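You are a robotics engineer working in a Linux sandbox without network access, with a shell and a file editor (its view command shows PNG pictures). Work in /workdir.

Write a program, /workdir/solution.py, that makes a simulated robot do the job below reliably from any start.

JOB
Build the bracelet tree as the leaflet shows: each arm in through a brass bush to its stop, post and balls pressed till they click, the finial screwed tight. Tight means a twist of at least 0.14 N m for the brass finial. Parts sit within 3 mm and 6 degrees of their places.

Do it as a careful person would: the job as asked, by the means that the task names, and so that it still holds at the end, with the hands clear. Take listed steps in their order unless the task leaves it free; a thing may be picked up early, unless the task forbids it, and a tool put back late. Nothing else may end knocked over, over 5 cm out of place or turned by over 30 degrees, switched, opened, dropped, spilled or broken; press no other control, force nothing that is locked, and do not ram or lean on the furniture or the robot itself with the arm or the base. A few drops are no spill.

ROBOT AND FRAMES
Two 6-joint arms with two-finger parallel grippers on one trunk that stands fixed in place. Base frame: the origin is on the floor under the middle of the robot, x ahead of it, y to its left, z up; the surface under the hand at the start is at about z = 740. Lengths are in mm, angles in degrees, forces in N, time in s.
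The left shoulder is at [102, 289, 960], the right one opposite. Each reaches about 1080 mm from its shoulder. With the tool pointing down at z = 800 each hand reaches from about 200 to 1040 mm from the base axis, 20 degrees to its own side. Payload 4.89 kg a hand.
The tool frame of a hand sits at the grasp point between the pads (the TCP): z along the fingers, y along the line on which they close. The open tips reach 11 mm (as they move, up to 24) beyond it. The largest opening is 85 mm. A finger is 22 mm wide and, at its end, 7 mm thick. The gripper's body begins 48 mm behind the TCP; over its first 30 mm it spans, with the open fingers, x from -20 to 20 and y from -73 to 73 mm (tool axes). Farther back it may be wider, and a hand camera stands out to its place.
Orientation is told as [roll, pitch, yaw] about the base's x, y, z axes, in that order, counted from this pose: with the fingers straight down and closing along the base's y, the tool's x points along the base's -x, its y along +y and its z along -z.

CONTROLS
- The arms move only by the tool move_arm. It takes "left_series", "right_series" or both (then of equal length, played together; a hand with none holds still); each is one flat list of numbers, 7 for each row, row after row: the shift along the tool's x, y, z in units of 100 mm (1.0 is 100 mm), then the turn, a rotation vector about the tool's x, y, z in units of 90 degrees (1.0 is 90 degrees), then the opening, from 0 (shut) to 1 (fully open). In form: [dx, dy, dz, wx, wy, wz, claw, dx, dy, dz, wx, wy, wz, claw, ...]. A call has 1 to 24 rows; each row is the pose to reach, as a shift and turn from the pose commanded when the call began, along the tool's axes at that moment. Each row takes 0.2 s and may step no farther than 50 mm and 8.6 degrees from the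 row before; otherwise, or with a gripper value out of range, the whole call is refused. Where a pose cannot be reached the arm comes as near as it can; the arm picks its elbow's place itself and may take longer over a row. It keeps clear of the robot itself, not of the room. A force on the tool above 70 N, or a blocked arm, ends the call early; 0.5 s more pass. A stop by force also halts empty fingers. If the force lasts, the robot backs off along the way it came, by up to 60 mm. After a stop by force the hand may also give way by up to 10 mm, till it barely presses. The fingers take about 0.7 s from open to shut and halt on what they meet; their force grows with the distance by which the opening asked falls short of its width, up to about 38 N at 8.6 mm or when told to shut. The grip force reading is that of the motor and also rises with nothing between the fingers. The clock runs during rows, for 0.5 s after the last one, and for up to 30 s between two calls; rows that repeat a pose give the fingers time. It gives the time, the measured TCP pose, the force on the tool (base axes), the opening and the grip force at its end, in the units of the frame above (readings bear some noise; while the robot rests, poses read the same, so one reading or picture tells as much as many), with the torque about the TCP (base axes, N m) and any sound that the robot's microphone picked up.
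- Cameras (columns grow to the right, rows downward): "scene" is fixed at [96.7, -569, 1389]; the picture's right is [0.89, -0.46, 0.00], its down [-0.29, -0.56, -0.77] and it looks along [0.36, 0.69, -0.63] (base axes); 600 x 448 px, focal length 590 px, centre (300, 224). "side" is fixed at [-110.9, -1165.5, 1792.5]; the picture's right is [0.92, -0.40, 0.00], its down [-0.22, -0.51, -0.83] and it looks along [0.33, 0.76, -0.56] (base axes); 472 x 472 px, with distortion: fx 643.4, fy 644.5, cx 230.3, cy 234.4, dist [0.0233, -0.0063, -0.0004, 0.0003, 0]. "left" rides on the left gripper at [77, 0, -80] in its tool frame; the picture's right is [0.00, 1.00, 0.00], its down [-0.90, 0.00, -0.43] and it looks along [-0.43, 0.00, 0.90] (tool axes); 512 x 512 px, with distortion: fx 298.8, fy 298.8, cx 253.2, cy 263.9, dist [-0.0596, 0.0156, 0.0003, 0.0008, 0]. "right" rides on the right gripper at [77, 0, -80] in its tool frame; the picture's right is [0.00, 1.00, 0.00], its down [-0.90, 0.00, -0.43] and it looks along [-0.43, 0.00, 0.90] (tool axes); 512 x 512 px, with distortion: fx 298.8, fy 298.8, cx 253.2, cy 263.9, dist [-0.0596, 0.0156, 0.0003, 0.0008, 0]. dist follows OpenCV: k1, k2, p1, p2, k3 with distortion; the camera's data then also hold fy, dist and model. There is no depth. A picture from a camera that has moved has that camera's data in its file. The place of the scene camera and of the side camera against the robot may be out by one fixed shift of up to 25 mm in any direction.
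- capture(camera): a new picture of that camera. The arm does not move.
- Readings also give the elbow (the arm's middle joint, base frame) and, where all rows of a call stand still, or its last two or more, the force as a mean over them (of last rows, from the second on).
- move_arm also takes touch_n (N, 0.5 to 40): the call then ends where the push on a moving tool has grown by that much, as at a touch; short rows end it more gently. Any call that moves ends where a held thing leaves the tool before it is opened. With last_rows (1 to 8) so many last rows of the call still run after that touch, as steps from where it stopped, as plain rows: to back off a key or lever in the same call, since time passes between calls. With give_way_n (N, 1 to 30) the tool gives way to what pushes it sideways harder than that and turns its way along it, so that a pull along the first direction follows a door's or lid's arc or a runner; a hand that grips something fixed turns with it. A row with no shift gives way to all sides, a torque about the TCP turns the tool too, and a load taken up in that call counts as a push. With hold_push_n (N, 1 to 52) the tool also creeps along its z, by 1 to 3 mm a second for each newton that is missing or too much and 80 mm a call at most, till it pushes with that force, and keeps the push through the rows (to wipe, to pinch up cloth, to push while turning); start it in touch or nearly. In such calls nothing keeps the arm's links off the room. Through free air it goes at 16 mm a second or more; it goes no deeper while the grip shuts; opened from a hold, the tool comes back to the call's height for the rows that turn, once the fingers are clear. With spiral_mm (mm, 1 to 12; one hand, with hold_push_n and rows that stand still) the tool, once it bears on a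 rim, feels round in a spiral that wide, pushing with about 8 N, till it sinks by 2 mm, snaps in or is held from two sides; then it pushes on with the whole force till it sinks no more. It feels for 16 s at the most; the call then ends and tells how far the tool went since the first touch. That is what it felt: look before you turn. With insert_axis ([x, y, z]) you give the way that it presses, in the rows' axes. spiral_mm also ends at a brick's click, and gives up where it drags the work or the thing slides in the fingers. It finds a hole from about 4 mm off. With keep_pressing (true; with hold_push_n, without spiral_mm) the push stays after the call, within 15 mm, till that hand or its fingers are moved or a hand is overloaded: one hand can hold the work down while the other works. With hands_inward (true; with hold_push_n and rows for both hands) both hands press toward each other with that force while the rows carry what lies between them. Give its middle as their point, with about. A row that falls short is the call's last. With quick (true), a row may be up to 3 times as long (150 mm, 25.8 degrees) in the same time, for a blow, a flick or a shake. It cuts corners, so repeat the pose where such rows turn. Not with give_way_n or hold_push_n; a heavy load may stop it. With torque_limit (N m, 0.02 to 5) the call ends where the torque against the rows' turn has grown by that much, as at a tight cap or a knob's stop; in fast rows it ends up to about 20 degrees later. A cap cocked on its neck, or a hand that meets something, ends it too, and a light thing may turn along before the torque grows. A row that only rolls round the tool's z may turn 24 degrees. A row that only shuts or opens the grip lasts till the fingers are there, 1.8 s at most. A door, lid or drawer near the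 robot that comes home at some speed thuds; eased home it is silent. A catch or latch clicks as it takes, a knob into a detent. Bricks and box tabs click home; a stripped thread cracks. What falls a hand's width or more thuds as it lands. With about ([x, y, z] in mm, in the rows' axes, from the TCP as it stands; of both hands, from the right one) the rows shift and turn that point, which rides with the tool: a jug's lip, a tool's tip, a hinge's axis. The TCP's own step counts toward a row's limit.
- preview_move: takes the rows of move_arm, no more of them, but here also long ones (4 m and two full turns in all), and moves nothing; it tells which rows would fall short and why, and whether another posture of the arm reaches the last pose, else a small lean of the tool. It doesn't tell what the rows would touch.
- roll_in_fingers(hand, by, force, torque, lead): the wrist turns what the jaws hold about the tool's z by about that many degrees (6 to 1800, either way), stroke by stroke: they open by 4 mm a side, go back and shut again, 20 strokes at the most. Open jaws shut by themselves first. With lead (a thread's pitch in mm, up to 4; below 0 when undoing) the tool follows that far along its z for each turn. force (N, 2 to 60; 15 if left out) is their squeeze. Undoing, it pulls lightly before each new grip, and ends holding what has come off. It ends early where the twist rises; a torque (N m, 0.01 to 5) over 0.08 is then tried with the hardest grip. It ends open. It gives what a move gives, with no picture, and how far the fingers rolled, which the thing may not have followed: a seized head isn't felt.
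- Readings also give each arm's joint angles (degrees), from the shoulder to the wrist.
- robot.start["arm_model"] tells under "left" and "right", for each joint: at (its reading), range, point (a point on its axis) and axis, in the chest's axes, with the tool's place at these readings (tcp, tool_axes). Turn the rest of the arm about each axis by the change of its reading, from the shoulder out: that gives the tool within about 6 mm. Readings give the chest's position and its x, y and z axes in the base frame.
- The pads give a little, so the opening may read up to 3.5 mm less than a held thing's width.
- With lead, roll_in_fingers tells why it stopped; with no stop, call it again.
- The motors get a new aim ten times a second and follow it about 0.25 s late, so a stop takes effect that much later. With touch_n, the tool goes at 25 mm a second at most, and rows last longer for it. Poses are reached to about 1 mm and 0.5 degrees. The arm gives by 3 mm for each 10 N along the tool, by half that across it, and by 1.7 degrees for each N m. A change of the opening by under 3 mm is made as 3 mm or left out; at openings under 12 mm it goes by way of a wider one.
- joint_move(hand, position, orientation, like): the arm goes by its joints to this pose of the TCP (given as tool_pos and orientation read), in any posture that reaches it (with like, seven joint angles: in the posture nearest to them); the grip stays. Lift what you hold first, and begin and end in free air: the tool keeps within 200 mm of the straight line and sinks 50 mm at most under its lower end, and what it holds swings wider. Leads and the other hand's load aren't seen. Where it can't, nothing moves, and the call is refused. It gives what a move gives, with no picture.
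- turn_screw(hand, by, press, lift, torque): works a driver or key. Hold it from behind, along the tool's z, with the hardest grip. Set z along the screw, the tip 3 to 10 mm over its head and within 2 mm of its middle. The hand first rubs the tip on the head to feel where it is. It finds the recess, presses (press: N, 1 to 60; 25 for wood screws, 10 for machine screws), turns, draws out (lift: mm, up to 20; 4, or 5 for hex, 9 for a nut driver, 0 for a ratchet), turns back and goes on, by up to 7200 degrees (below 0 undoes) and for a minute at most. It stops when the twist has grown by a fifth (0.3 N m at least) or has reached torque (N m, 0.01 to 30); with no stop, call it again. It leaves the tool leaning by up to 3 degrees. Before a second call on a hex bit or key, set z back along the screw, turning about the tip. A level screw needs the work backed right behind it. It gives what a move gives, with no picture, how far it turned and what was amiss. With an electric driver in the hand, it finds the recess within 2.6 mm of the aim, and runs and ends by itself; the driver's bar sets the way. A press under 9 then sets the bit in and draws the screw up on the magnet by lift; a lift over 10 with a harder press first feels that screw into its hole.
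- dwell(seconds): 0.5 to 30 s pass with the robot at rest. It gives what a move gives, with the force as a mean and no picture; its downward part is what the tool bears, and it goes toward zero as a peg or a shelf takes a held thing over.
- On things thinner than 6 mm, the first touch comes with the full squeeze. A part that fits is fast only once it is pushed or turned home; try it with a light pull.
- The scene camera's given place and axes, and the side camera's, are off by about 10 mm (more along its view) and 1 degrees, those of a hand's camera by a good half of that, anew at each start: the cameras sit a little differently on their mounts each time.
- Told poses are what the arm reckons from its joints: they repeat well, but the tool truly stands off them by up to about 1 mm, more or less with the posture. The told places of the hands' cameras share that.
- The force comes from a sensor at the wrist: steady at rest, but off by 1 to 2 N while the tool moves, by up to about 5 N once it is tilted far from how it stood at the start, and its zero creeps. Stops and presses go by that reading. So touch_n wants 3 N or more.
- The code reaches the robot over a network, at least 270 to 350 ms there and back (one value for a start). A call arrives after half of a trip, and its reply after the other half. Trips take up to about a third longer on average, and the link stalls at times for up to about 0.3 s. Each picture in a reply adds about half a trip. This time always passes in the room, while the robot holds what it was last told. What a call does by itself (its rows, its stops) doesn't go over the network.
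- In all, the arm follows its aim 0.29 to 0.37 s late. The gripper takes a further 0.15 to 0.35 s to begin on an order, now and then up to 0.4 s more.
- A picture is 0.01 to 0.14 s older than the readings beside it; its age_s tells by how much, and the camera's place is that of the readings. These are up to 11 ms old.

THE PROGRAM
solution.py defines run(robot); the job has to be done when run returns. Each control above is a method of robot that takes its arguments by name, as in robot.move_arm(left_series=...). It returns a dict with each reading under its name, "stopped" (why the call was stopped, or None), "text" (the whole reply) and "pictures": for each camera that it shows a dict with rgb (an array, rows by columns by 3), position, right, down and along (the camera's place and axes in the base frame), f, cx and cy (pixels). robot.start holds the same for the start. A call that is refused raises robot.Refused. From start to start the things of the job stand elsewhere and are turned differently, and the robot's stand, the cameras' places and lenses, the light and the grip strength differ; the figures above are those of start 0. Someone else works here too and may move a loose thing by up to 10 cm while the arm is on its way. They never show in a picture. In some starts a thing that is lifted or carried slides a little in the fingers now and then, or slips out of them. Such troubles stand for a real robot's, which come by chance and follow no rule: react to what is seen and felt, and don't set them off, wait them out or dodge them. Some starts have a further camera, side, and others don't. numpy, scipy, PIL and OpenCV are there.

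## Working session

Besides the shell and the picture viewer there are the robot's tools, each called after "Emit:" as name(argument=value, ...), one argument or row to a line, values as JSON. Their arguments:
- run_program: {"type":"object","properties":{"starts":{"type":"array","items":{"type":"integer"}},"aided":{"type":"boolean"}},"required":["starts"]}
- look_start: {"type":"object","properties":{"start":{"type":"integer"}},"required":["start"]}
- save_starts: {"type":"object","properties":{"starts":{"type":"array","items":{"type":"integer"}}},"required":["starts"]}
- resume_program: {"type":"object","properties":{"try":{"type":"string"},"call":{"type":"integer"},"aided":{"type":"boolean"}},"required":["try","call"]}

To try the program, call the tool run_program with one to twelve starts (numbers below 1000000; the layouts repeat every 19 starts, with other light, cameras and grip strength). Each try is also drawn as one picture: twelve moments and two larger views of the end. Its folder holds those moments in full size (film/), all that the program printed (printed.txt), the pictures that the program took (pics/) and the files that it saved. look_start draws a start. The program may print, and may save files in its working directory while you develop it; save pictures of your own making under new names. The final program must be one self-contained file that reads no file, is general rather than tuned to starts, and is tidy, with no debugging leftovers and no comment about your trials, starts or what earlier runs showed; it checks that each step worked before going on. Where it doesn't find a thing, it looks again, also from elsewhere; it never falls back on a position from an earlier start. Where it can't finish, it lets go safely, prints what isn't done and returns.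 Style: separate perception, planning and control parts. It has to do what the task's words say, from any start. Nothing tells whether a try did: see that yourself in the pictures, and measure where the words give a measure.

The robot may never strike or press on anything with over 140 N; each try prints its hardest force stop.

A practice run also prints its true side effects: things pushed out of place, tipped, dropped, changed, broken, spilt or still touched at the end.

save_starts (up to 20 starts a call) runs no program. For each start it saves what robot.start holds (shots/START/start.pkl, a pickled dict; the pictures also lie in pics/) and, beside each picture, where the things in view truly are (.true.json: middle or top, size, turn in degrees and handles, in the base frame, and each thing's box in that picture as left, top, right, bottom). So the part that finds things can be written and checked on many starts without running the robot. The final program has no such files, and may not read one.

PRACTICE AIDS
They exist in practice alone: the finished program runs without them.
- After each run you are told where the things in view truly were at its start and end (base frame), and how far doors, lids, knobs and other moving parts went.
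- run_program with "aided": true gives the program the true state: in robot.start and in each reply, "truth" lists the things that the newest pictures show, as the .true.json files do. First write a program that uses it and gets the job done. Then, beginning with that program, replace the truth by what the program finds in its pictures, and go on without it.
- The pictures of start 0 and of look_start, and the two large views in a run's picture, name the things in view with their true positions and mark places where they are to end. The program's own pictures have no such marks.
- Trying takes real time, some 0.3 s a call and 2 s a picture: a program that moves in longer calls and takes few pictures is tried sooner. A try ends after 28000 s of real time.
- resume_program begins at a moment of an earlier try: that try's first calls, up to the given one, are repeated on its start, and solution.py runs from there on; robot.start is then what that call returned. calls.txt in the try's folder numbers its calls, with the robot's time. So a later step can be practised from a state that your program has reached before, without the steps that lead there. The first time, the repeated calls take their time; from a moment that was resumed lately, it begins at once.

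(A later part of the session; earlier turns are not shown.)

```bash
cd /workdir && ls && wc -l src/*.py dev/*.py && cat build.sh && cat src/10_geometry.py src/20_camera.py
```

```text
__pycache__
build.sh
dev
mont.py
pics
pm.py
runs
shots
solution.py
src
start0
truth.py
v
   397 src/10_geometry.py
   152 src/20_camera.py
   205 src/30_measure.py
   176 src/40_finding.py
   464 src/50_planning.py
   225 src/60_control.py
   173 src/65_sight.py
   359 src/70_job.py
    65 dev/base.py
    66 dev/base2.py
    49 dev/cal.py
    18 dev/e1.py
    34 dev/e2.py
    23 dev/e3.py
    38 dev/e4.py
    25 dev/e5.py
    23 dev/e6.py
    17 dev/e7.py
     6 dev/ed.py
    74 dev/hooks.py
    21 dev/lib.py
    47 dev/load.py
     9 dev/m1.py
    24 dev/m2.py
    20 dev/m3.py
    31 dev/ortho.py
    27 dev/p1.py
    25 dev/s1.py
     7 dev/s2.py
    18 dev/s3.py
    10 dev/show.py
    22 dev/t1.py
    16 dev/t2.py
    17 dev/t3.py
    16 dev/t4.py
  2899 total
#!/bin/bash
# ./build.sh        final file;   ./build.sh dev   with the dev hooks appended
cd /workdir; cat src/*.py > solution.py
if [ "$1" = dev ]; then printf '\n\n' >> solution.py; cat dev/${2:-hooks}.py >> solution.py; fi
python3 -m py_compile solution.py && wc -l solution.py
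"""Builds the bracelet tree with two arms.

The parts of this file: geometry (frames, solids, shapes of the parts and of the robot),
perception (cameras, calibration, finding and measuring), planning (clearance, paths, choice of
views), control (moves and grips), and the steps of the job. Units: mm, degrees, N.
"""
import functools
import itertools
import math
import re

import cv2
import numpy as np
from scipy import ndimage
from scipy.optimize import least_squares
from scipy.spatial.transform import Rotation

# ----------------------------------------------------------------------------------------------
# Geometry
# ----------------------------------------------------------------------------------------------

X, Y, Z = np.eye(3)
ORIGIN = np.zeros(3)
HANDS = ("left", "right")
TABLE = 740.0


class Setback(Exception):
    """A search, a move or a check has failed; the step may be tried again."""


def norm(v):
    return np.linalg.norm(v, axis=-1)


def unit(v):
    v = np.asarray(v, float)
    return v / np.maximum(norm(v), 1e-9)[..., None]


def wrap(angle, period=360.0):
    return (angle + period / 2) % period - period / 2


def heading(azimuth):
    return np.array([math.cos(math.radians(azimuth)), math.sin(math.radians(azimuth)), 0.0])


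def azimuth_of(v):
    return math.degrees(math.atan2(v[1], v[0]))


def angle_between(a, b):
    return math.degrees(math.acos(np.clip(unit(a) @ unit(b), -1, 1)))


def rotation(vector):
    return Rotation.from_rotvec(vector, degrees=True).as_matrix()


def rotation_vector(matrix):
    return Rotation.from_matrix(matrix).as_rotvec(degrees=True)


def axes(z, x):
    """The rotation with the given z axis whose x axis is nearest to the given one."""
    z = unit(z)
    x = unit(x - z * (z @ x))
    return np.column_stack([x, np.cross(z, x), z])


def pose(position=(0, 0, 0), matrix=None):
    result = np.eye(4)
    result[:3, 3] = position
    if matrix is not None:
        result[:3, :3] = matrix
    return result


def inverse(t):
    return pose(-t[:3, :3].T @ t[:3, 3], t[:3, :3].T)


def place(t, points):
    return np.asarray(points, float) @ t[:3, :3].T + t[:3, 3]


def shifted(t, shift):
    return pose(t[:3, 3] + shift, t[:3, :3])


def upright(position, yaw):
    return pose(position, rotation(Z * yaw))


def separation(a, b):
    """Distance and angle between two poses."""
    return norm(a[:3, 3] - b[:3, 3]), norm(rotation_vector(a[:3, :3].T @ b[:3, :3]))


def blend(a, b, share):
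    turn = rotation(share * rotation_vector(a[:3, :3].T @ b[:3, :3]))
    return pose(a[:3, 3] + share * (b[:3, 3] - a[:3, 3]), a[:3, :3] @ turn)


def line(a, b, step, turn=7.5):
    """Poses on the straight way from a (left out) to b."""
    distance, angle = separation(a, b)
    count = max(1, math.ceil(max(distance / step, angle / turn)))
    return [blend(a, b, (i + 1) / count) for i in range(count)]


def leaning(azimuth, lean):
    """Tool axes for fingers that point down, leaning toward the azimuth, camera behind."""
    return rotation(Z * azimuth) @ rotation(-Y * lean) @ np.diag([-1.0, 1.0, -1.0])


RED, BRASS, PALE, WHITE, DARK, GREEN, OTHER = range(7)
BOX, CYLINDER, SPHERE = (0, 0, 0), (1, 1, 0), (1, 1, 1)


class Solids:
    """Boxes, cylinders and spheres, held in arrays for distance and ray queries."""

    def __init__(self, frames=(), half=(), round_axes=(), colour=()):
        self.frames = np.asarray(frames, float).reshape(-1, 4, 4)
        self.half = np.asarray(half, float).reshape(-1, 3)
        self.round_axes = np.asarray(round_axes, float).reshape(-1, 3)
        self.colour = np.asarray(colour, int)

    def _arrays(self):
        return self.frames, self.half, self.round_axes, self.colour

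    def __len__(self):
        return len(self.half)

    def __getitem__(self, index):
        return Solids(*(a[index] for a in self._arrays()))

    def __add__(self, other):
        return Solids(*(np.concatenate(pair) for pair in zip(self._arrays(), other._arrays())))

    def at(self, t):
        return Solids(t @ self.frames, self.half, self.round_axes, self.colour)

    def grown(self, margin):
        return Solids(self.frames, self.half + margin, self.round_axes, self.colour)

    def _local(self, points):
        matrices = self.frames[:, :3, :3]
        return points @ matrices - self.frames[:, None, :3, 3] @ matrices

    def distance(self, points):
        """Signed distance of each point from each solid: solids by points."""
        local = self._local(points)
        mask = self.round_axes[:, None]
        radial = norm(local * mask) - self.half[:, :1]
        gaps = np.where(mask > 0, -1e6, np.abs(local) - self.half[:, None])
        gaps[..., 0] = np.where(mask[..., 0] > 0, radial, gaps[..., 0])
        return norm(np.maximum(gaps, 0)) + np.minimum(gaps.max(-1), 0)

    def first_hit(self, origin, rays, grow=0.0):
        """Range and colour of what each ray meets first (inf and OTHER for nothing)."""
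        if not len(self):
            return np.full(len(rays), np.inf), np.full(len(rays), OTHER)
        start = self._local(origin[None])
        way = rays @ self.frames[:, :3, :3]
        way = np.where(np.abs(way) < 1e-9, 1e-9, way)
        half, mask = self.half[:, None] + grow, self.round_axes[:, None]
        near = ((-np.sign(way) * half - start) / way).max(-1)
        far = ((np.sign(way) * half - start) / way).min(-1)
        a = (way * way * mask).sum(-1) + 1e-12
        b = (way * start * mask).sum(-1)
        square = b * b - a * ((start * start * mask).sum(-1) - half[..., 0] ** 2)
        root = np.sqrt(np.maximum(square, 0))
        near, far = np.maximum(near, (-b - root) / a), np.minimum(far, (-b + root) / a)
        ranges = np.where((square >= 0) & (near < far) & (near > 0), near, np.inf)
        nearest = ranges.min(0)
        return nearest, np.where(np.isfinite(nearest), self.colour[ranges.argmin(0)], OTHER)

    def spheres(self):
        """Rows of centre and radius that fill the solids."""
        rows = []
        for frame, half, mask in zip(self.frames, self.half, self.round_axes):
            radius = half[0] if mask[0] else half.min()
            span = np.maximum(half - radius, 0) * (1 - mask)
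            ticks = [np.linspace(-s, s, 1 + math.ceil(2 * s / max(radius, 11))) for s in span]
            rows += [[*place(frame, p), radius] for p in itertools.product(*ticks)]
        return np.array(rows).reshape(-1, 4)


def box(centre, size, colour=OTHER, matrix=None):
    return Solids(pose(centre, matrix), np.array(size) / 2, BOX, [colour])


def rod(a, b, radius, colour=OTHER):
    a, b = np.asarray(a, float), np.asarray(b, float)
    matrix = axes(b - a, np.eye(3)[np.abs(b - a).argmin()])
    return Solids(pose((a + b) / 2, matrix), [radius, radius, norm(b - a) / 2], CYLINDER, [colour])


def globe(centre, radius, colour=OTHER):
    return Solids(pose(centre), [radius] * 3, SPHERE, [colour])


def union(solids):
    return sum(solids, Solids())


class Shape:
    """A kind of part: its solids, the flat marks on its faces, the width that the fingers hold,
    and the turn about its z after which it fits its seat again (None for a round one)."""

    def __init__(self, name, solids, marks=Solids(), width=0.0, period=None):
        self.name, self.solids, self.marks = name, solids, marks
        self.width, self.period = width, period
        self.middle = np.average(solids.frames[:, :3, 3], 0, solids.half.prod(1))


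class Part:
    """A thing of some shape. It lies loose, or rides on a carrier: a hand or another part."""

    def __init__(self, shape, at):
        self.shape, self.carrier, self.offset, self.astray = shape, None, at, False

    @property
    def pose(self):
        return self.offset if self.carrier is None else self.carrier.pose @ self.offset

    @pose.setter
    def pose(self, at):
        self.offset = at if self.carrier is None else inverse(self.carrier.pose) @ at

    @property
    def position(self):
        return self.pose[:3, 3]

    @property
    def solids(self):
        return self.shape.solids.at(self.pose)

    def attach(self, carrier):
        self.carrier, self.pose = carrier, self.pose


# The post's frame: origin at the shoulder above the tenon, z up, x out of the face with three
# bushes, y out of the face with two. An arm's frame: z toward its pin, origin on the post's axis
# when it is at its stop. A ball's frame: origin at its centre, z out of its hole.
FOOT_HEIGHT = 30.0
POST_SIDE, POST_HEIGHT, TENON_LENGTH, STUD_LENGTH = 30.0, 254.5, 18.5, 9.0
HOLES = [(X, 70.0), (X, 150.0), (X, 230.0), (Y, 110.0), (Y, 190.0)]
KNOB, KNOB_RADIUS, SHOULDER, PIN_TIP = -82.7, 11.5, 72.0, 82.0
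BALL_RADIUS, BALL_FLAT = 12.0, 9.0
THREAD_LEAD = 1.0


def _post_marks():
    marks = Solids()
    for normal, height in HOLES:
        face = normal * POST_SIDE / 2
        marks += rod(Z * height + face * 0.99, Z * height + face * 1.01, 12.5, BRASS)
        for side in (face, -face):
            marks += rod(Z * height + side * 0.99, Z * height + side * 1.01, 7.2, DARK)
    return marks


FOOT = Shape("foot", rod(-30 * Z, -16 * Z, 70, RED) + rod(-16 * Z, -0.8 * Z, 60, RED),
             box((0, 0, 0), (20.4, 20.4, 0.02), DARK))
POST = Shape("post", box(Z * POST_HEIGHT / 2, (POST_SIDE, POST_SIDE, POST_HEIGHT), RED)
             + box(-Z * TENON_LENGTH / 2, (19.5, 19.5, TENON_LENGTH), PALE)
             + rod(Z * POST_HEIGHT, Z * (POST_HEIGHT + STUD_LENGTH), 2.8, BRASS),
             _post_marks(), width=POST_SIDE, period=90)
COLLAR = Shape("collar", union(box((19.3, 0, 8), (7, 45.6, 16), BRASS).at(upright((0, 0, 0), a))
                               for a in (0, 90, 180, 270)), width=46, period=90)
ARM = Shape("arm", globe(KNOB * Z, KNOB_RADIUS, RED) + rod(KNOB * Z, (SHOULDER - 1) * Z, 6.85, RED)
            + rod((SHOULDER - 1) * Z, (PIN_TIP - 0.7) * Z, 3.9, RED)
            + rod(-20.2 * Z, -15 * Z, 9.45, BRASS), width=14)
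BALL = Shape("ball", globe((0, 0, 0), BALL_RADIUS, WHITE), width=24)
FINIAL = Shape("finial", rod(0 * Z, 12 * Z, 13.8, BRASS)
               + union(globe(z * Z, 0.455 * (35.5 - z), BRASS) for z in (12, 17, 21.5, 25.5, 29, 32)),
               width=28)


def tip_reach(opening):
    """How far the finger tips stand beyond the TCP."""
    return 24 - 0.93 * (57 - math.sqrt(57 ** 2 - (opening / 2 - 5.1) ** 2))


def _link(a, b, width, thickness):
    a, b = np.asarray(a, float), np.asarray(b, float)
    return box((a + b) / 2, (width, thickness, norm(b - a) + thickness), matrix=axes(b - a, X))


@functools.cache
def gripper_solids(opening):
    """Fingers, palm, camera and last wrist link, in the tool frame."""
    tip, gap = tip_reach(opening), opening / 2
    solids = (box((0, 0, -76), (30, 80, 56)) + rod(-103 * Z, -295 * Z, 39)
              + box((-44, 0, -103), (22, 40, 38)) + rod((35, 0, -125), (75, 0, -108), 6)
              + box((84, 0, -101), (27, 42, 25), matrix=rotation(-25.5 * Y)))
    for side in (-1, 1):
        mirror = np.array([1, side, 1])
        bend = mirror * (0, 56 + 0.1 * opening, -65 - 0.28 * opening)
        solids += box(mirror * (0, gap + 6.5, tip - 19), (22, 13, 38))
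        solids += _link(mirror * (0, gap + 7, tip - 46), mirror * (0, 13, -80), 39, 13)
        solids += _link(mirror * (0, gap + 24, tip - 51), bend, 28, 15)
        solids += _link(bend, mirror * (0, 33, -88), 28, 15)
    return solids


class Kinematics:
    """One six-joint arm, elbow up and wrist unflipped. Joint angles are in degrees."""

    UPPER, FORE, OFFSET, WRIST, TOOL = 425.0, 392.0, 134.0, 100.0, 242.0
    LOW = np.array([-100, -60, 18, 15, 22, -168])
    HIGH = np.array([100, 90, 156, 215, 143, 168])

    def __init__(self, base):
        self.base = np.asarray(base, float)
        self.side = math.copysign(1, base[1])

    def inverse(self, tool):
        """Joint angles for a tool pose, or None where it is out of reach."""
        z, back = tool[:3, 2], -tool[:3, 0]
        wrist = tool[:3, 3] - self.TOOL * z - self.base
        radius = math.hypot(wrist[0], wrist[1])
        if radius <= self.OFFSET:
            return None
        azimuth = azimuth_of(wrist) + self.side * math.degrees(math.asin(self.OFFSET / radius))
        out, lateral = heading(azimuth), heading(azimuth + 90)
        link = unit(np.cross(z, lateral))
        joint = wrist - self.WRIST * link
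        u, v = joint @ out, joint[2]
        cosine = (u * u + v * v - self.UPPER ** 2 - self.FORE ** 2) / (2 * self.UPPER * self.FORE)
        if abs(cosine) > 1:
            return None
        elbow = math.acos(cosine)
        shoulder = math.atan2(u, v) - math.atan2(self.FORE * math.sin(elbow),
                                                 self.UPPER + self.FORE * cosine)
        pitch = shoulder + elbow + math.atan2(link[2], link @ out)
        roll = -self.side * math.atan2(np.cross(link, back) @ z, link @ back)
        swing = math.acos(np.clip(-self.side * (z @ lateral), -1, 1))
        return np.array([-self.side * azimuth, *np.degrees([shoulder, elbow, pitch, swing, roll])])

    def allows(self, q):
        return q is not None and bool(np.all((q >= self.LOW) & (q <= self.HIGH)))

    def forward(self, q):
        """Tool poses and skeleton points for rows of joint angles.

        The points: shoulder, upper arm's start and end, forearm's start and end, and the middles
        of the last two wrist joints."""
        q = np.radians(np.atleast_2d(q)).T[..., None]
        out = X * np.cos(q[0]) - self.side * Y * np.sin(q[0])
        lateral = np.cross(Z, out)
        inward = -self.side * self.OFFSET * lateral
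        elbow = self.base + self.UPPER * (out * np.sin(q[1]) + Z * np.cos(q[1]))
        end = elbow + self.FORE * (out * np.sin(q[1] + q[2]) + Z * np.cos(q[1] + q[2]))
        link = out * np.cos(q[1] + q[2] - q[3]) - Z * np.sin(q[1] + q[2] - q[3])
        wrist = end + inward + self.WRIST * link
        z = np.sin(q[4]) * np.cross(lateral, link) - self.side * np.cos(q[4]) * lateral
        x = self.side * np.sin(q[5]) * np.cross(z, link) - np.cos(q[5]) * link
        tools = np.tile(np.eye(4), (len(z), 1, 1))
        tools[:, :3] = np.stack([x, np.cross(z, x), z, wrist + self.TOOL * z], -1)
        shoulder = np.broadcast_to(self.base, out.shape)
        return tools, np.stack([shoulder, shoulder + inward, elbow + inward, elbow, end,
                                end + inward, wrist], 1)

    def link_solids(self, q):
        """Base, shoulder, upper arm, elbow, forearm and two wrist links, in this order."""
        p = self.forward(q)[1][0]

        def housing(a, b, radius):
            way = unit(b - a)
            return rod(a - radius * way, b + radius * way, radius)

        return (rod(p[0] - 165 * Z, p[0] + 70 * Z, 72) + housing(p[0], p[1], 63)
                + rod(p[1], p[2], 50) + housing(p[2], p[3], 62) + rod(p[3], p[4], 42)
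                + housing(p[4], p[5], 45) + housing(p[5], p[6], 45))


class Limb:
    """What is known of one arm: joint angles, the tool's pose, the opening, the held part, and
    joint angles that it has turned out not to reach."""

    def __init__(self, name, base):
        self.name, self.kinematics, self.barred = name, Kinematics(base), []
        self.joints, self.pose, self.opening, self.load = np.zeros(6), np.eye(4), 0.0, None

    @property
    def position(self):
        return self.pose[:3, 3]

    @property
    def solids(self):
        gripper = gripper_solids(round(self.opening)).at(self.pose)
        return self.kinematics.link_solids(self.joints) + gripper

# ----------------------------------------------------------------------------------------------
# Perception: cameras and their calibration
# ----------------------------------------------------------------------------------------------

CAMERA_MOUNT = pose((77, 0, -80), np.column_stack([Y, (-0.9023, 0, -0.4312), (-0.4312, 0, 0.9023)]))


class Camera:
    """A hand's camera: its lens, how it truly sits on its mount, and its colour cast."""

    def __init__(self, picture):
        self.focal = np.array([picture["f"], picture.get("fy", picture["f"])])
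        self.centre = np.array([picture["cx"], picture["cy"]])
        self.distortion = np.array(picture.get("dist", np.zeros(5)), float)
        self.size = np.array(picture["rgb"].shape[1::-1])
        self.correction = np.eye(4)
        self.cast = np.zeros(2)

    def pixels(self, local):
        """Pixels of points in the camera's frame; far off the picture for those not in view."""
        x, y = np.moveaxis(local[..., :2] / np.maximum(local[..., 2:], 1e-3), -1, 0)
        k1, k2, p1, p2, k3 = self.distortion
        r2 = x * x + y * y
        gain = 1 + r2 * (k1 + r2 * (k2 + r2 * k3))
        bent = np.stack([x * gain + 2 * p1 * x * y + p2 * (r2 + 2 * x * x),
                         y * gain + 2 * p2 * x * y + p1 * (r2 + 2 * y * y)], -1)
        return np.where(r2[..., None] < 2.5, bent * self.focal + self.centre, -1e4)

    def directions(self, pixels):
        matrix = np.diag([*self.focal, 1.0])
        matrix[:2, 2] = self.centre
        flat = cv2.undistortPoints(np.array(pixels, float).reshape(-1, 1, 2), matrix,
                                   self.distortion).reshape(-1, 2)
        return unit(np.column_stack([flat, np.ones(len(flat))]))


def sample(image, pixels):
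    """An image's values at rows and columns of pixels; zero outside it."""
    grid = pixels.astype(np.float32)
    return cv2.remap(image, grid[..., 0], grid[..., 1], cv2.INTER_LINEAR)


class View:
    """A camera at a pose, with what it saw there and the robot's solids that were in its way."""

    def __init__(self, camera, told, robot, rgb=None):
        self.camera, self.told, self.robot, self.rgb = camera, told, robot, rgb
        self.nudge = np.zeros(3)
        if rgb is not None:
            self.image = cv2.GaussianBlur(rgb.astype(np.float32), (0, 0), 0.6)

    @property
    def pose(self):
        return shifted(self.told @ self.camera.correction, self.nudge)

    def project(self, points):
        return self.camera.pixels(place(inverse(self.pose), points))

    def shows(self, pixels, border):
        return np.all((pixels > border) & (pixels < self.camera.size - 1 - border), -1)

    def tints(self, colours):
        """Redness, yellowness and brightness of colours, as logarithms, without the cast."""
        r, g, b = np.moveaxis(np.log(colours + 8), -1, 0)
        return r - g - self.camera.cast[0], g - b - self.camera.cast[1], (r + g + b) / 3

    def likeness(self, colour):
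        """For each pixel, from 0 to 1, how well it fits a colour."""
        red, yellow, bright = self.tints(self.image)
        tests = {RED: [(red - 0.18) / 0.12, (red - yellow + 0.1) / 0.1],
                 BRASS: [(yellow - 0.34) / 0.14, (yellow - red - 0.15) / 0.12],
                 WHITE: [(red + 0.06) / 0.04, (0.12 - red) / 0.04, (0.22 - yellow) / 0.05,
                         (bright - 4.3) / 0.3],
                 GREEN: [(-0.04 - red) / 0.04, (red + 0.26) / 0.04, (yellow + 0.05) / 0.04,
                         (0.22 - yellow) / 0.04, (bright - 3.6) / 0.3]}[colour]
        return np.clip(np.min(tests, 0), 0, 1).astype(np.float32)

    def open_pixels(self, screens):
        """For each pixel, whether it looks past the robot and past other solids."""
        ticks = [np.arange(4, size, 8) for size in self.camera.size]
        rays = self.camera.directions(np.stack(np.meshgrid(*ticks), -1)) @ self.pose[:3, :3].T
        ranges = (self.robot + screens).first_hit(self.pose[:3, 3], rays, 1.5)[0]
        clear = (ranges > (self.pose[2, 3] - TABLE) / np.maximum(-rays[:, 2], 1e-3) - 10)
        clear = ndimage.binary_erosion(clear.reshape(len(ticks[1]), -1), border_value=1)
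        return cv2.resize(clear.astype(np.float32), tuple(self.camera.size))


def balance_colours(views):
    """Sets a camera's colour cast from the table top, the commonest greenish tint in its views."""
    red, yellow, bright = np.concatenate([v.tints(v.image[::8, ::8]) for v in views], 1)
    greenish = (np.abs(red + 0.12) < 0.09) & (np.abs(yellow - 0.06) < 0.13) & (bright > 4.3)
    if greenish.mean() > 0.05:
        views[0].camera.cast += np.median(red[greenish]) + 0.115, np.median(yellow[greenish]) - 0.06


def told_camera_pose(picture):
    return pose(picture["position"], axes(picture["along"], np.asarray(picture["right"], float)))


class Matches:
    """Features that pairs of one camera's views have in common."""

    def __init__(self, views):
        sift = cv2.SIFT_create(contrastThreshold=0.015, enable_precise_upscale=True)
        found = [sift.detectAndCompute(cv2.cvtColor(v.rgb, cv2.COLOR_RGB2GRAY), None) for v in views]
        pairs, pixels = [], []
        for i, j in itertools.combinations(range(len(views)), 2):
            (points_i, codes_i), (points_j, codes_j) = found[i], found[j]
            if min(len(points_i), len(points_j)) < 2:
                continue
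            for best, second in cv2.BFMatcher().knnMatch(codes_i, codes_j, k=2):
                a, b = points_i[best.queryIdx], points_j[best.trainIdx]
                if best.distance < 0.8 * second.distance and a.size < 12 < math.dist(a.pt, b.pt):
                    pairs.append((i, j))
                    pixels += [a.pt, b.pt]
        self.told = np.array([v.told for v in views])
        self.pairs = np.array(pairs, int).reshape(-1, 2)
        self.rays = views[0].camera.directions(pixels).reshape(-1, 2, 3) if pixels else None

    def meet(self, correction):
        """Where the two rays of each match meet, by how many pixels they miss, and the sine of
        the angle between them."""
        frames = (self.told @ correction)[self.pairs]
        rays = np.einsum("nkij,nkj->nki", frames[..., :3, :3], self.rays)
        baseline = frames[:, 1, :3, 3] - frames[:, 0, :3, 3]
        sides = np.cross(baseline[:, None], rays)
        miss = 300 * (sides[:, 0] * rays[:, 1]).sum(1) / np.sqrt((sides ** 2).sum((1, 2)) + 1e-9)
        across = np.cross(rays[:, 0], rays[:, 1])
        depth = (sides[:, 1] * across).sum(1) / ((across ** 2).sum(1) + 1e-9)
        return frames[:, 0, :3, 3] + depth[:, None] * rays[:, 0], miss, norm(across) * (depth > 60)


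def calibrate(views):
    """Finds how a camera sits on its mount. Returns the points that its views agree on."""
    matches = Matches(views)
    if matches.rays is None:
        return np.zeros((0, 3))
    _, miss, sine = matches.meet(np.eye(4))
    usable = (np.abs(miss) < 15) & (sine > 0.08)

    def residuals(x):
        return matches.meet(pose(x[:3], rotation(x[3:])))[1][usable]

    x = np.zeros(6)
    if usable.sum() > 100:
        for scale in (4, 1, 0.4):
            x = least_squares(residuals, x, loss="cauchy", f_scale=scale).x
    views[0].camera.correction = pose(x[:3], rotation(x[3:]))
    points, miss, sine = matches.meet(views[0].camera.correction)
    return points[usable & (np.abs(miss) < 0.6) & (sine > 0.15)]
```

```bash
cd /workdir && cat src/30_measure.py
```

```text
# ----------------------------------------------------------------------------------------------
# Perception: measuring a part by its edges
# ----------------------------------------------------------------------------------------------

EDGE_SPACING = 2.0
COLOUR_STEP = np.array([[1.3, -1.3, 0], [0, 1.3, -1.3], [0.25, 0.25, 0.25]]).T


def _segment(a, b):
    count = max(2, min(60, int(norm(b - a) / EDGE_SPACING)))
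    shares = (np.arange(count)[:, None] + 0.5) / count
    return a + shares * (b - a), np.tile(unit(b - a), (count, 1))


def _circle(centre, matrix, radius):
    count = int(np.clip(2 * math.pi * radius / EDGE_SPACING, 14, 100))
    angles = np.arange(count)[:, None] * 2 * math.pi / count
    u, v = matrix[:, 0], matrix[:, 1]
    return (centre + radius * (u * np.cos(angles) + v * np.sin(angles)),
            v * np.cos(angles) - u * np.sin(angles))


def _curves(half, mask, eye):
    """The curves that may bound one solid for an eye in its frame, as points and tangents."""
    radius, flat = half[0], half[2] < 0.2
    if mask[2]:
        share = (radius / norm(eye)) ** 2
        matrix = axes(eye, np.eye(3)[np.abs(eye).argmin()])
        return [_circle(eye * share, matrix, radius * math.sqrt(1 - share))]
    if mask[0]:
        curves = [_circle(Z * z, np.eye(3), radius) for z in ([0] if flat else [-half[2], half[2]])]
        if not flat and norm(eye[:2]) > radius:
            swing = math.degrees(math.acos(radius / norm(eye[:2])))
            for side in (-swing, swing):
                rim = radius * heading(azimuth_of(eye) + side)
                curves.append(_segment(rim - Z * half[2], rim + Z * half[2]))
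        return curves
    curves = []
    for axis, (i, j) in enumerate([(1, 2), (0, 2), (0, 1)]):
        for a, b in itertools.product((-1, 1), repeat=2):
            if (a * eye[i] > half[i]) != (b * eye[j] > half[j]) and not (flat and axis == 2):
                middle = np.zeros(3)
                middle[[i, j]] = a * half[i], b * half[j]
                way = np.eye(3)[axis] * half[axis]
                curves.append(_segment(middle - way, middle + way))
    return curves


class Edges:
    """Samples of a part's edges that a view can see against another colour."""

    def __init__(self, shape, at, view, others):
        eye = view.pose[:3, 3]
        solids = shape.solids.at(at)
        drawn = solids + shape.marks.at(at)
        rows = []
        for index, frame in enumerate(drawn.frames):
            local_eye = place(inverse(frame), eye)
            if index >= len(solids) and abs(unit(local_eye)[2]) < 0.3:
                continue
            for points, tangents in _curves(drawn.half[index], drawn.round_axes[index], local_eye):
                rows.append(np.column_stack([place(frame, points), tangents @ frame[:3, :3].T,
                                             np.full(len(points), index)]))
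        rows = np.concatenate(rows)
        rows = rows[view.shows(view.project(rows[:, :3]), 6)]
        points, tangents, index = rows[:, :3], rows[:, 3:6], rows[:, 6].astype(int)
        ranges, rays = norm(points - eye), unit(points - eye)
        outward = np.cross(rays, tangents)
        sideways = norm(outward)
        outward = unit(outward)
        outward *= np.sign(((points - drawn.frames[index, :3, 3]) * outward).sum(1))[:, None]
        scene = solids + others
        clear = (sideways > 0.3) & (scene.first_hit(eye, rays, -0.4)[0] > ranges - 0.5)
        clear &= view.robot.first_hit(eye, rays, 1.5)[0] > ranges
        beside, behind = scene.first_hit(eye, unit(rays + 0.006 * outward))
        keep = clear & (behind != drawn.colour[index]) & (beside > ranges - 25)
        self.points, self.index, self.behind = points[keep], index[keep], behind[keep]
        self.colour = drawn.colour[self.index]
        self.pixels = view.project(self.points)
        along = unit(view.project(self.points + 0.1 * tangents[keep]) - self.pixels)
        self.normals = along[:, ::-1] * (1, -1)
        away = view.project(self.points + 0.1 * outward[keep]) - self.pixels
        self.normals *= np.sign((away * self.normals).sum(1))[:, None]
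        self.gradient = np.stack([((view.project(self.points + 0.1 * axis) - self.pixels)
                                   * self.normals).sum(1) * 10 for axis in np.eye(3)], 1)

    def jacobian(self, pivot):
        """Pixels along each normal for a shift (mm) and turn (degrees) in the pivot's frame."""
        gradient = self.gradient @ pivot[:3, :3]
        lever = place(inverse(pivot), self.points)
        return np.column_stack([gradient, np.radians(np.cross(lever, gradient))])

    def nearness(self, pivot, focus):
        return 1 / (1 + (norm(self.points - pivot[:3, 3]) / focus) ** 2)

    def search(self, view, span):
        """Offsets and strengths of the steps of the right kind along each sample's normal."""
        offsets = np.arange(-span - 2.5, span + 2.6, 0.5)
        lines = self.pixels[:, None] + offsets[:, None] * self.normals[:, None]
        along = self.normals[:, None, ::-1] * (1, -1)
        colours = sum(sample(view.image, lines + k * along) for k in (-1, 0, 1)) / 3
        slope = norm((colours[:, 6:-2] - colours[:, 2:-6]) @ COLOUR_STEP)
        before, here, after = slope[:, :-2], slope[:, 1:-1], slope[:, 2:]
        peak = (here >= before) & (here > after)
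        exact = offsets[5:-5] + 0.25 * (after - before) / np.maximum(2 * here - before - after, 1e-6)
        inner, outer = view.tints(colours[:, 1:-9]), view.tints(colours[:, 9:-1])
        red, yellow, bright = (a - b for a, b in zip(inner, outer))
        contrast = here / (colours[:, 5:-5].mean(-1) + 25)
        kind = self.colour[:, None]
        fitting = np.select(
            [kind == RED, kind == BRASS, kind == DARK, kind == PALE],
            [np.minimum(red / 0.25, inner[0] / 0.25), np.minimum(yellow / 0.3, inner[1] / 0.4),
             -bright / 0.4, np.where(self.behind[:, None] == RED, -red, red + yellow) / 0.25],
            (0.4 - np.hypot(inner[0], inner[1])) / 0.12)
        return exact, peak * np.clip(fitting, 0, 1) * np.clip(contrast / 0.2, 0, 1)


class Fit:
    """A measured pose, with the number of edges expected there and the share of them found."""

    def __init__(self, at, found):
        self.pose, self.count = at, len(found)
        self.support = float(np.mean(found)) if len(found) else 0.0

    @property
    def good(self):
        return self.support > 0.42 and self.count >= 14

    @property
    def evidence(self):
        return self.count * (self.support - 0.35)


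class Subject:
    """Something to measure: a shape near a pose, among other solids.

    doubt: how far the pose may be off along and about the shape's own axes, at the pivot.
    focus: the distance from the pivot within which edges count most."""

    def __init__(self, shape, at, doubt, others, pivot=None, focus=1000.0):
        self.shape, self.pose, self.others, self.focus = shape, at, others, focus
        self.hinge = pose(shape.middle if pivot is None else pivot)
        self.stiffness = 1.5 / np.square(np.maximum(doubt, 0.01))

    def information(self, view):
        """What a view would tell of the pose: the inverse of its covariance at the pivot."""
        edges, pivot = Edges(self.shape, self.pose, view, self.others), self.pose @ self.hinge
        jacobian, nearness = edges.jacobian(pivot), edges.nearness(pivot, self.focus)
        return (jacobian.T * nearness) @ jacobian / (1 + nearness.sum() / 40)


def _pick(offsets, strengths, expected, spread):
    """For each sample the likeliest step near where it is expected, and its weight."""
    likely = strengths * np.exp(-0.5 * ((offsets - expected[:, None]) / spread) ** 2)
    best = np.arange(len(likely)), likely.argmax(1)
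    return offsets[best], likely[best]


def _fit_edges(subjects, views, span, slack):
    """Fits the subjects' poses, and a small shift of each view, searching so many pixels around."""
    first = 6 * len(subjects)
    prior = np.diag(np.concatenate([*(s.stiffness for s in subjects),
                                    np.full(3 * len(views), 1.5 / slack ** 2)]))
    poses, total = [subject.pose for subject in subjects], np.zeros(len(prior))
    for reach, widening in ((span, 30), (min(span, 4), 2), (2, 1)):
        blocks = []
        for (i, subject), (j, view) in itertools.product(enumerate(subjects), enumerate(views)):
            nudge = slice(first + 3 * j, first + 3 * j + 3)
            view.nudge, pivot = total[nudge].copy(), poses[i] @ subject.hinge
            edges = Edges(subject.shape, poses[i], view, subject.others)
            if len(edges.points):
                jacobian = np.zeros((len(edges.points), len(prior)))
                jacobian[:, 6 * i:6 * i + 6], jacobian[:, nudge] = edges.jacobian(pivot), -edges.gradient
                blocks.append((jacobian, edges.nearness(pivot, widening * subject.focus),
                               np.full(len(jacobian), i), *edges.search(view, reach)))
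        if not blocks:
            return [Fit(subject.pose, []) for subject in subjects]
        jacobian, nearness, owner, offsets, strengths = map(np.concatenate, zip(*blocks))
        step = np.zeros(len(prior))
        for spread in np.geomspace(reach * 0.6, max(0.6, reach * 0.15), 10):
            seen, weights = _pick(offsets, strengths, jacobian @ step, spread)
            weighted = jacobian.T * weights * nearness / max(1.0, spread / 2)
            step = np.linalg.solve(weighted @ jacobian + prior, weighted @ seen - prior @ total)
        total += step
        poses = [at @ s.hinge @ pose(move[:3], rotation(move[3:])) @ inverse(s.hinge)
                 for at, s, move in zip(poses, subjects, step[:first].reshape(-1, 6))]
    found = _pick(offsets, strengths, jacobian @ step, 1.2)[1] > 0.3
    return [Fit(at, found[owner == i]) for i, at in enumerate(poses)]


def measure(subjects, views, slack=0.01):
    """Fits for subjects that the same views show: a near search, and a wide one if that isn't
    well supported. slack: by how many mm the views may disagree."""
    fits = _fit_edges(subjects, views, 10, slack)
    if min(fit.support for fit in fits) > 0.8:
        return fits
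    return max(fits, _fit_edges(subjects, views, 26, slack),
               key=lambda fits: sum(fit.support for fit in fits))


def likeliest(shape, poses, doubt, others, views):
    """The fit, begun from one of some poses, for which the views hold most evidence."""
    return max((_fit_edges([Subject(shape, at, doubt, others)], views, 10, 0.01)[0] for at in poses),
               key=lambda fit: fit.evidence)
```

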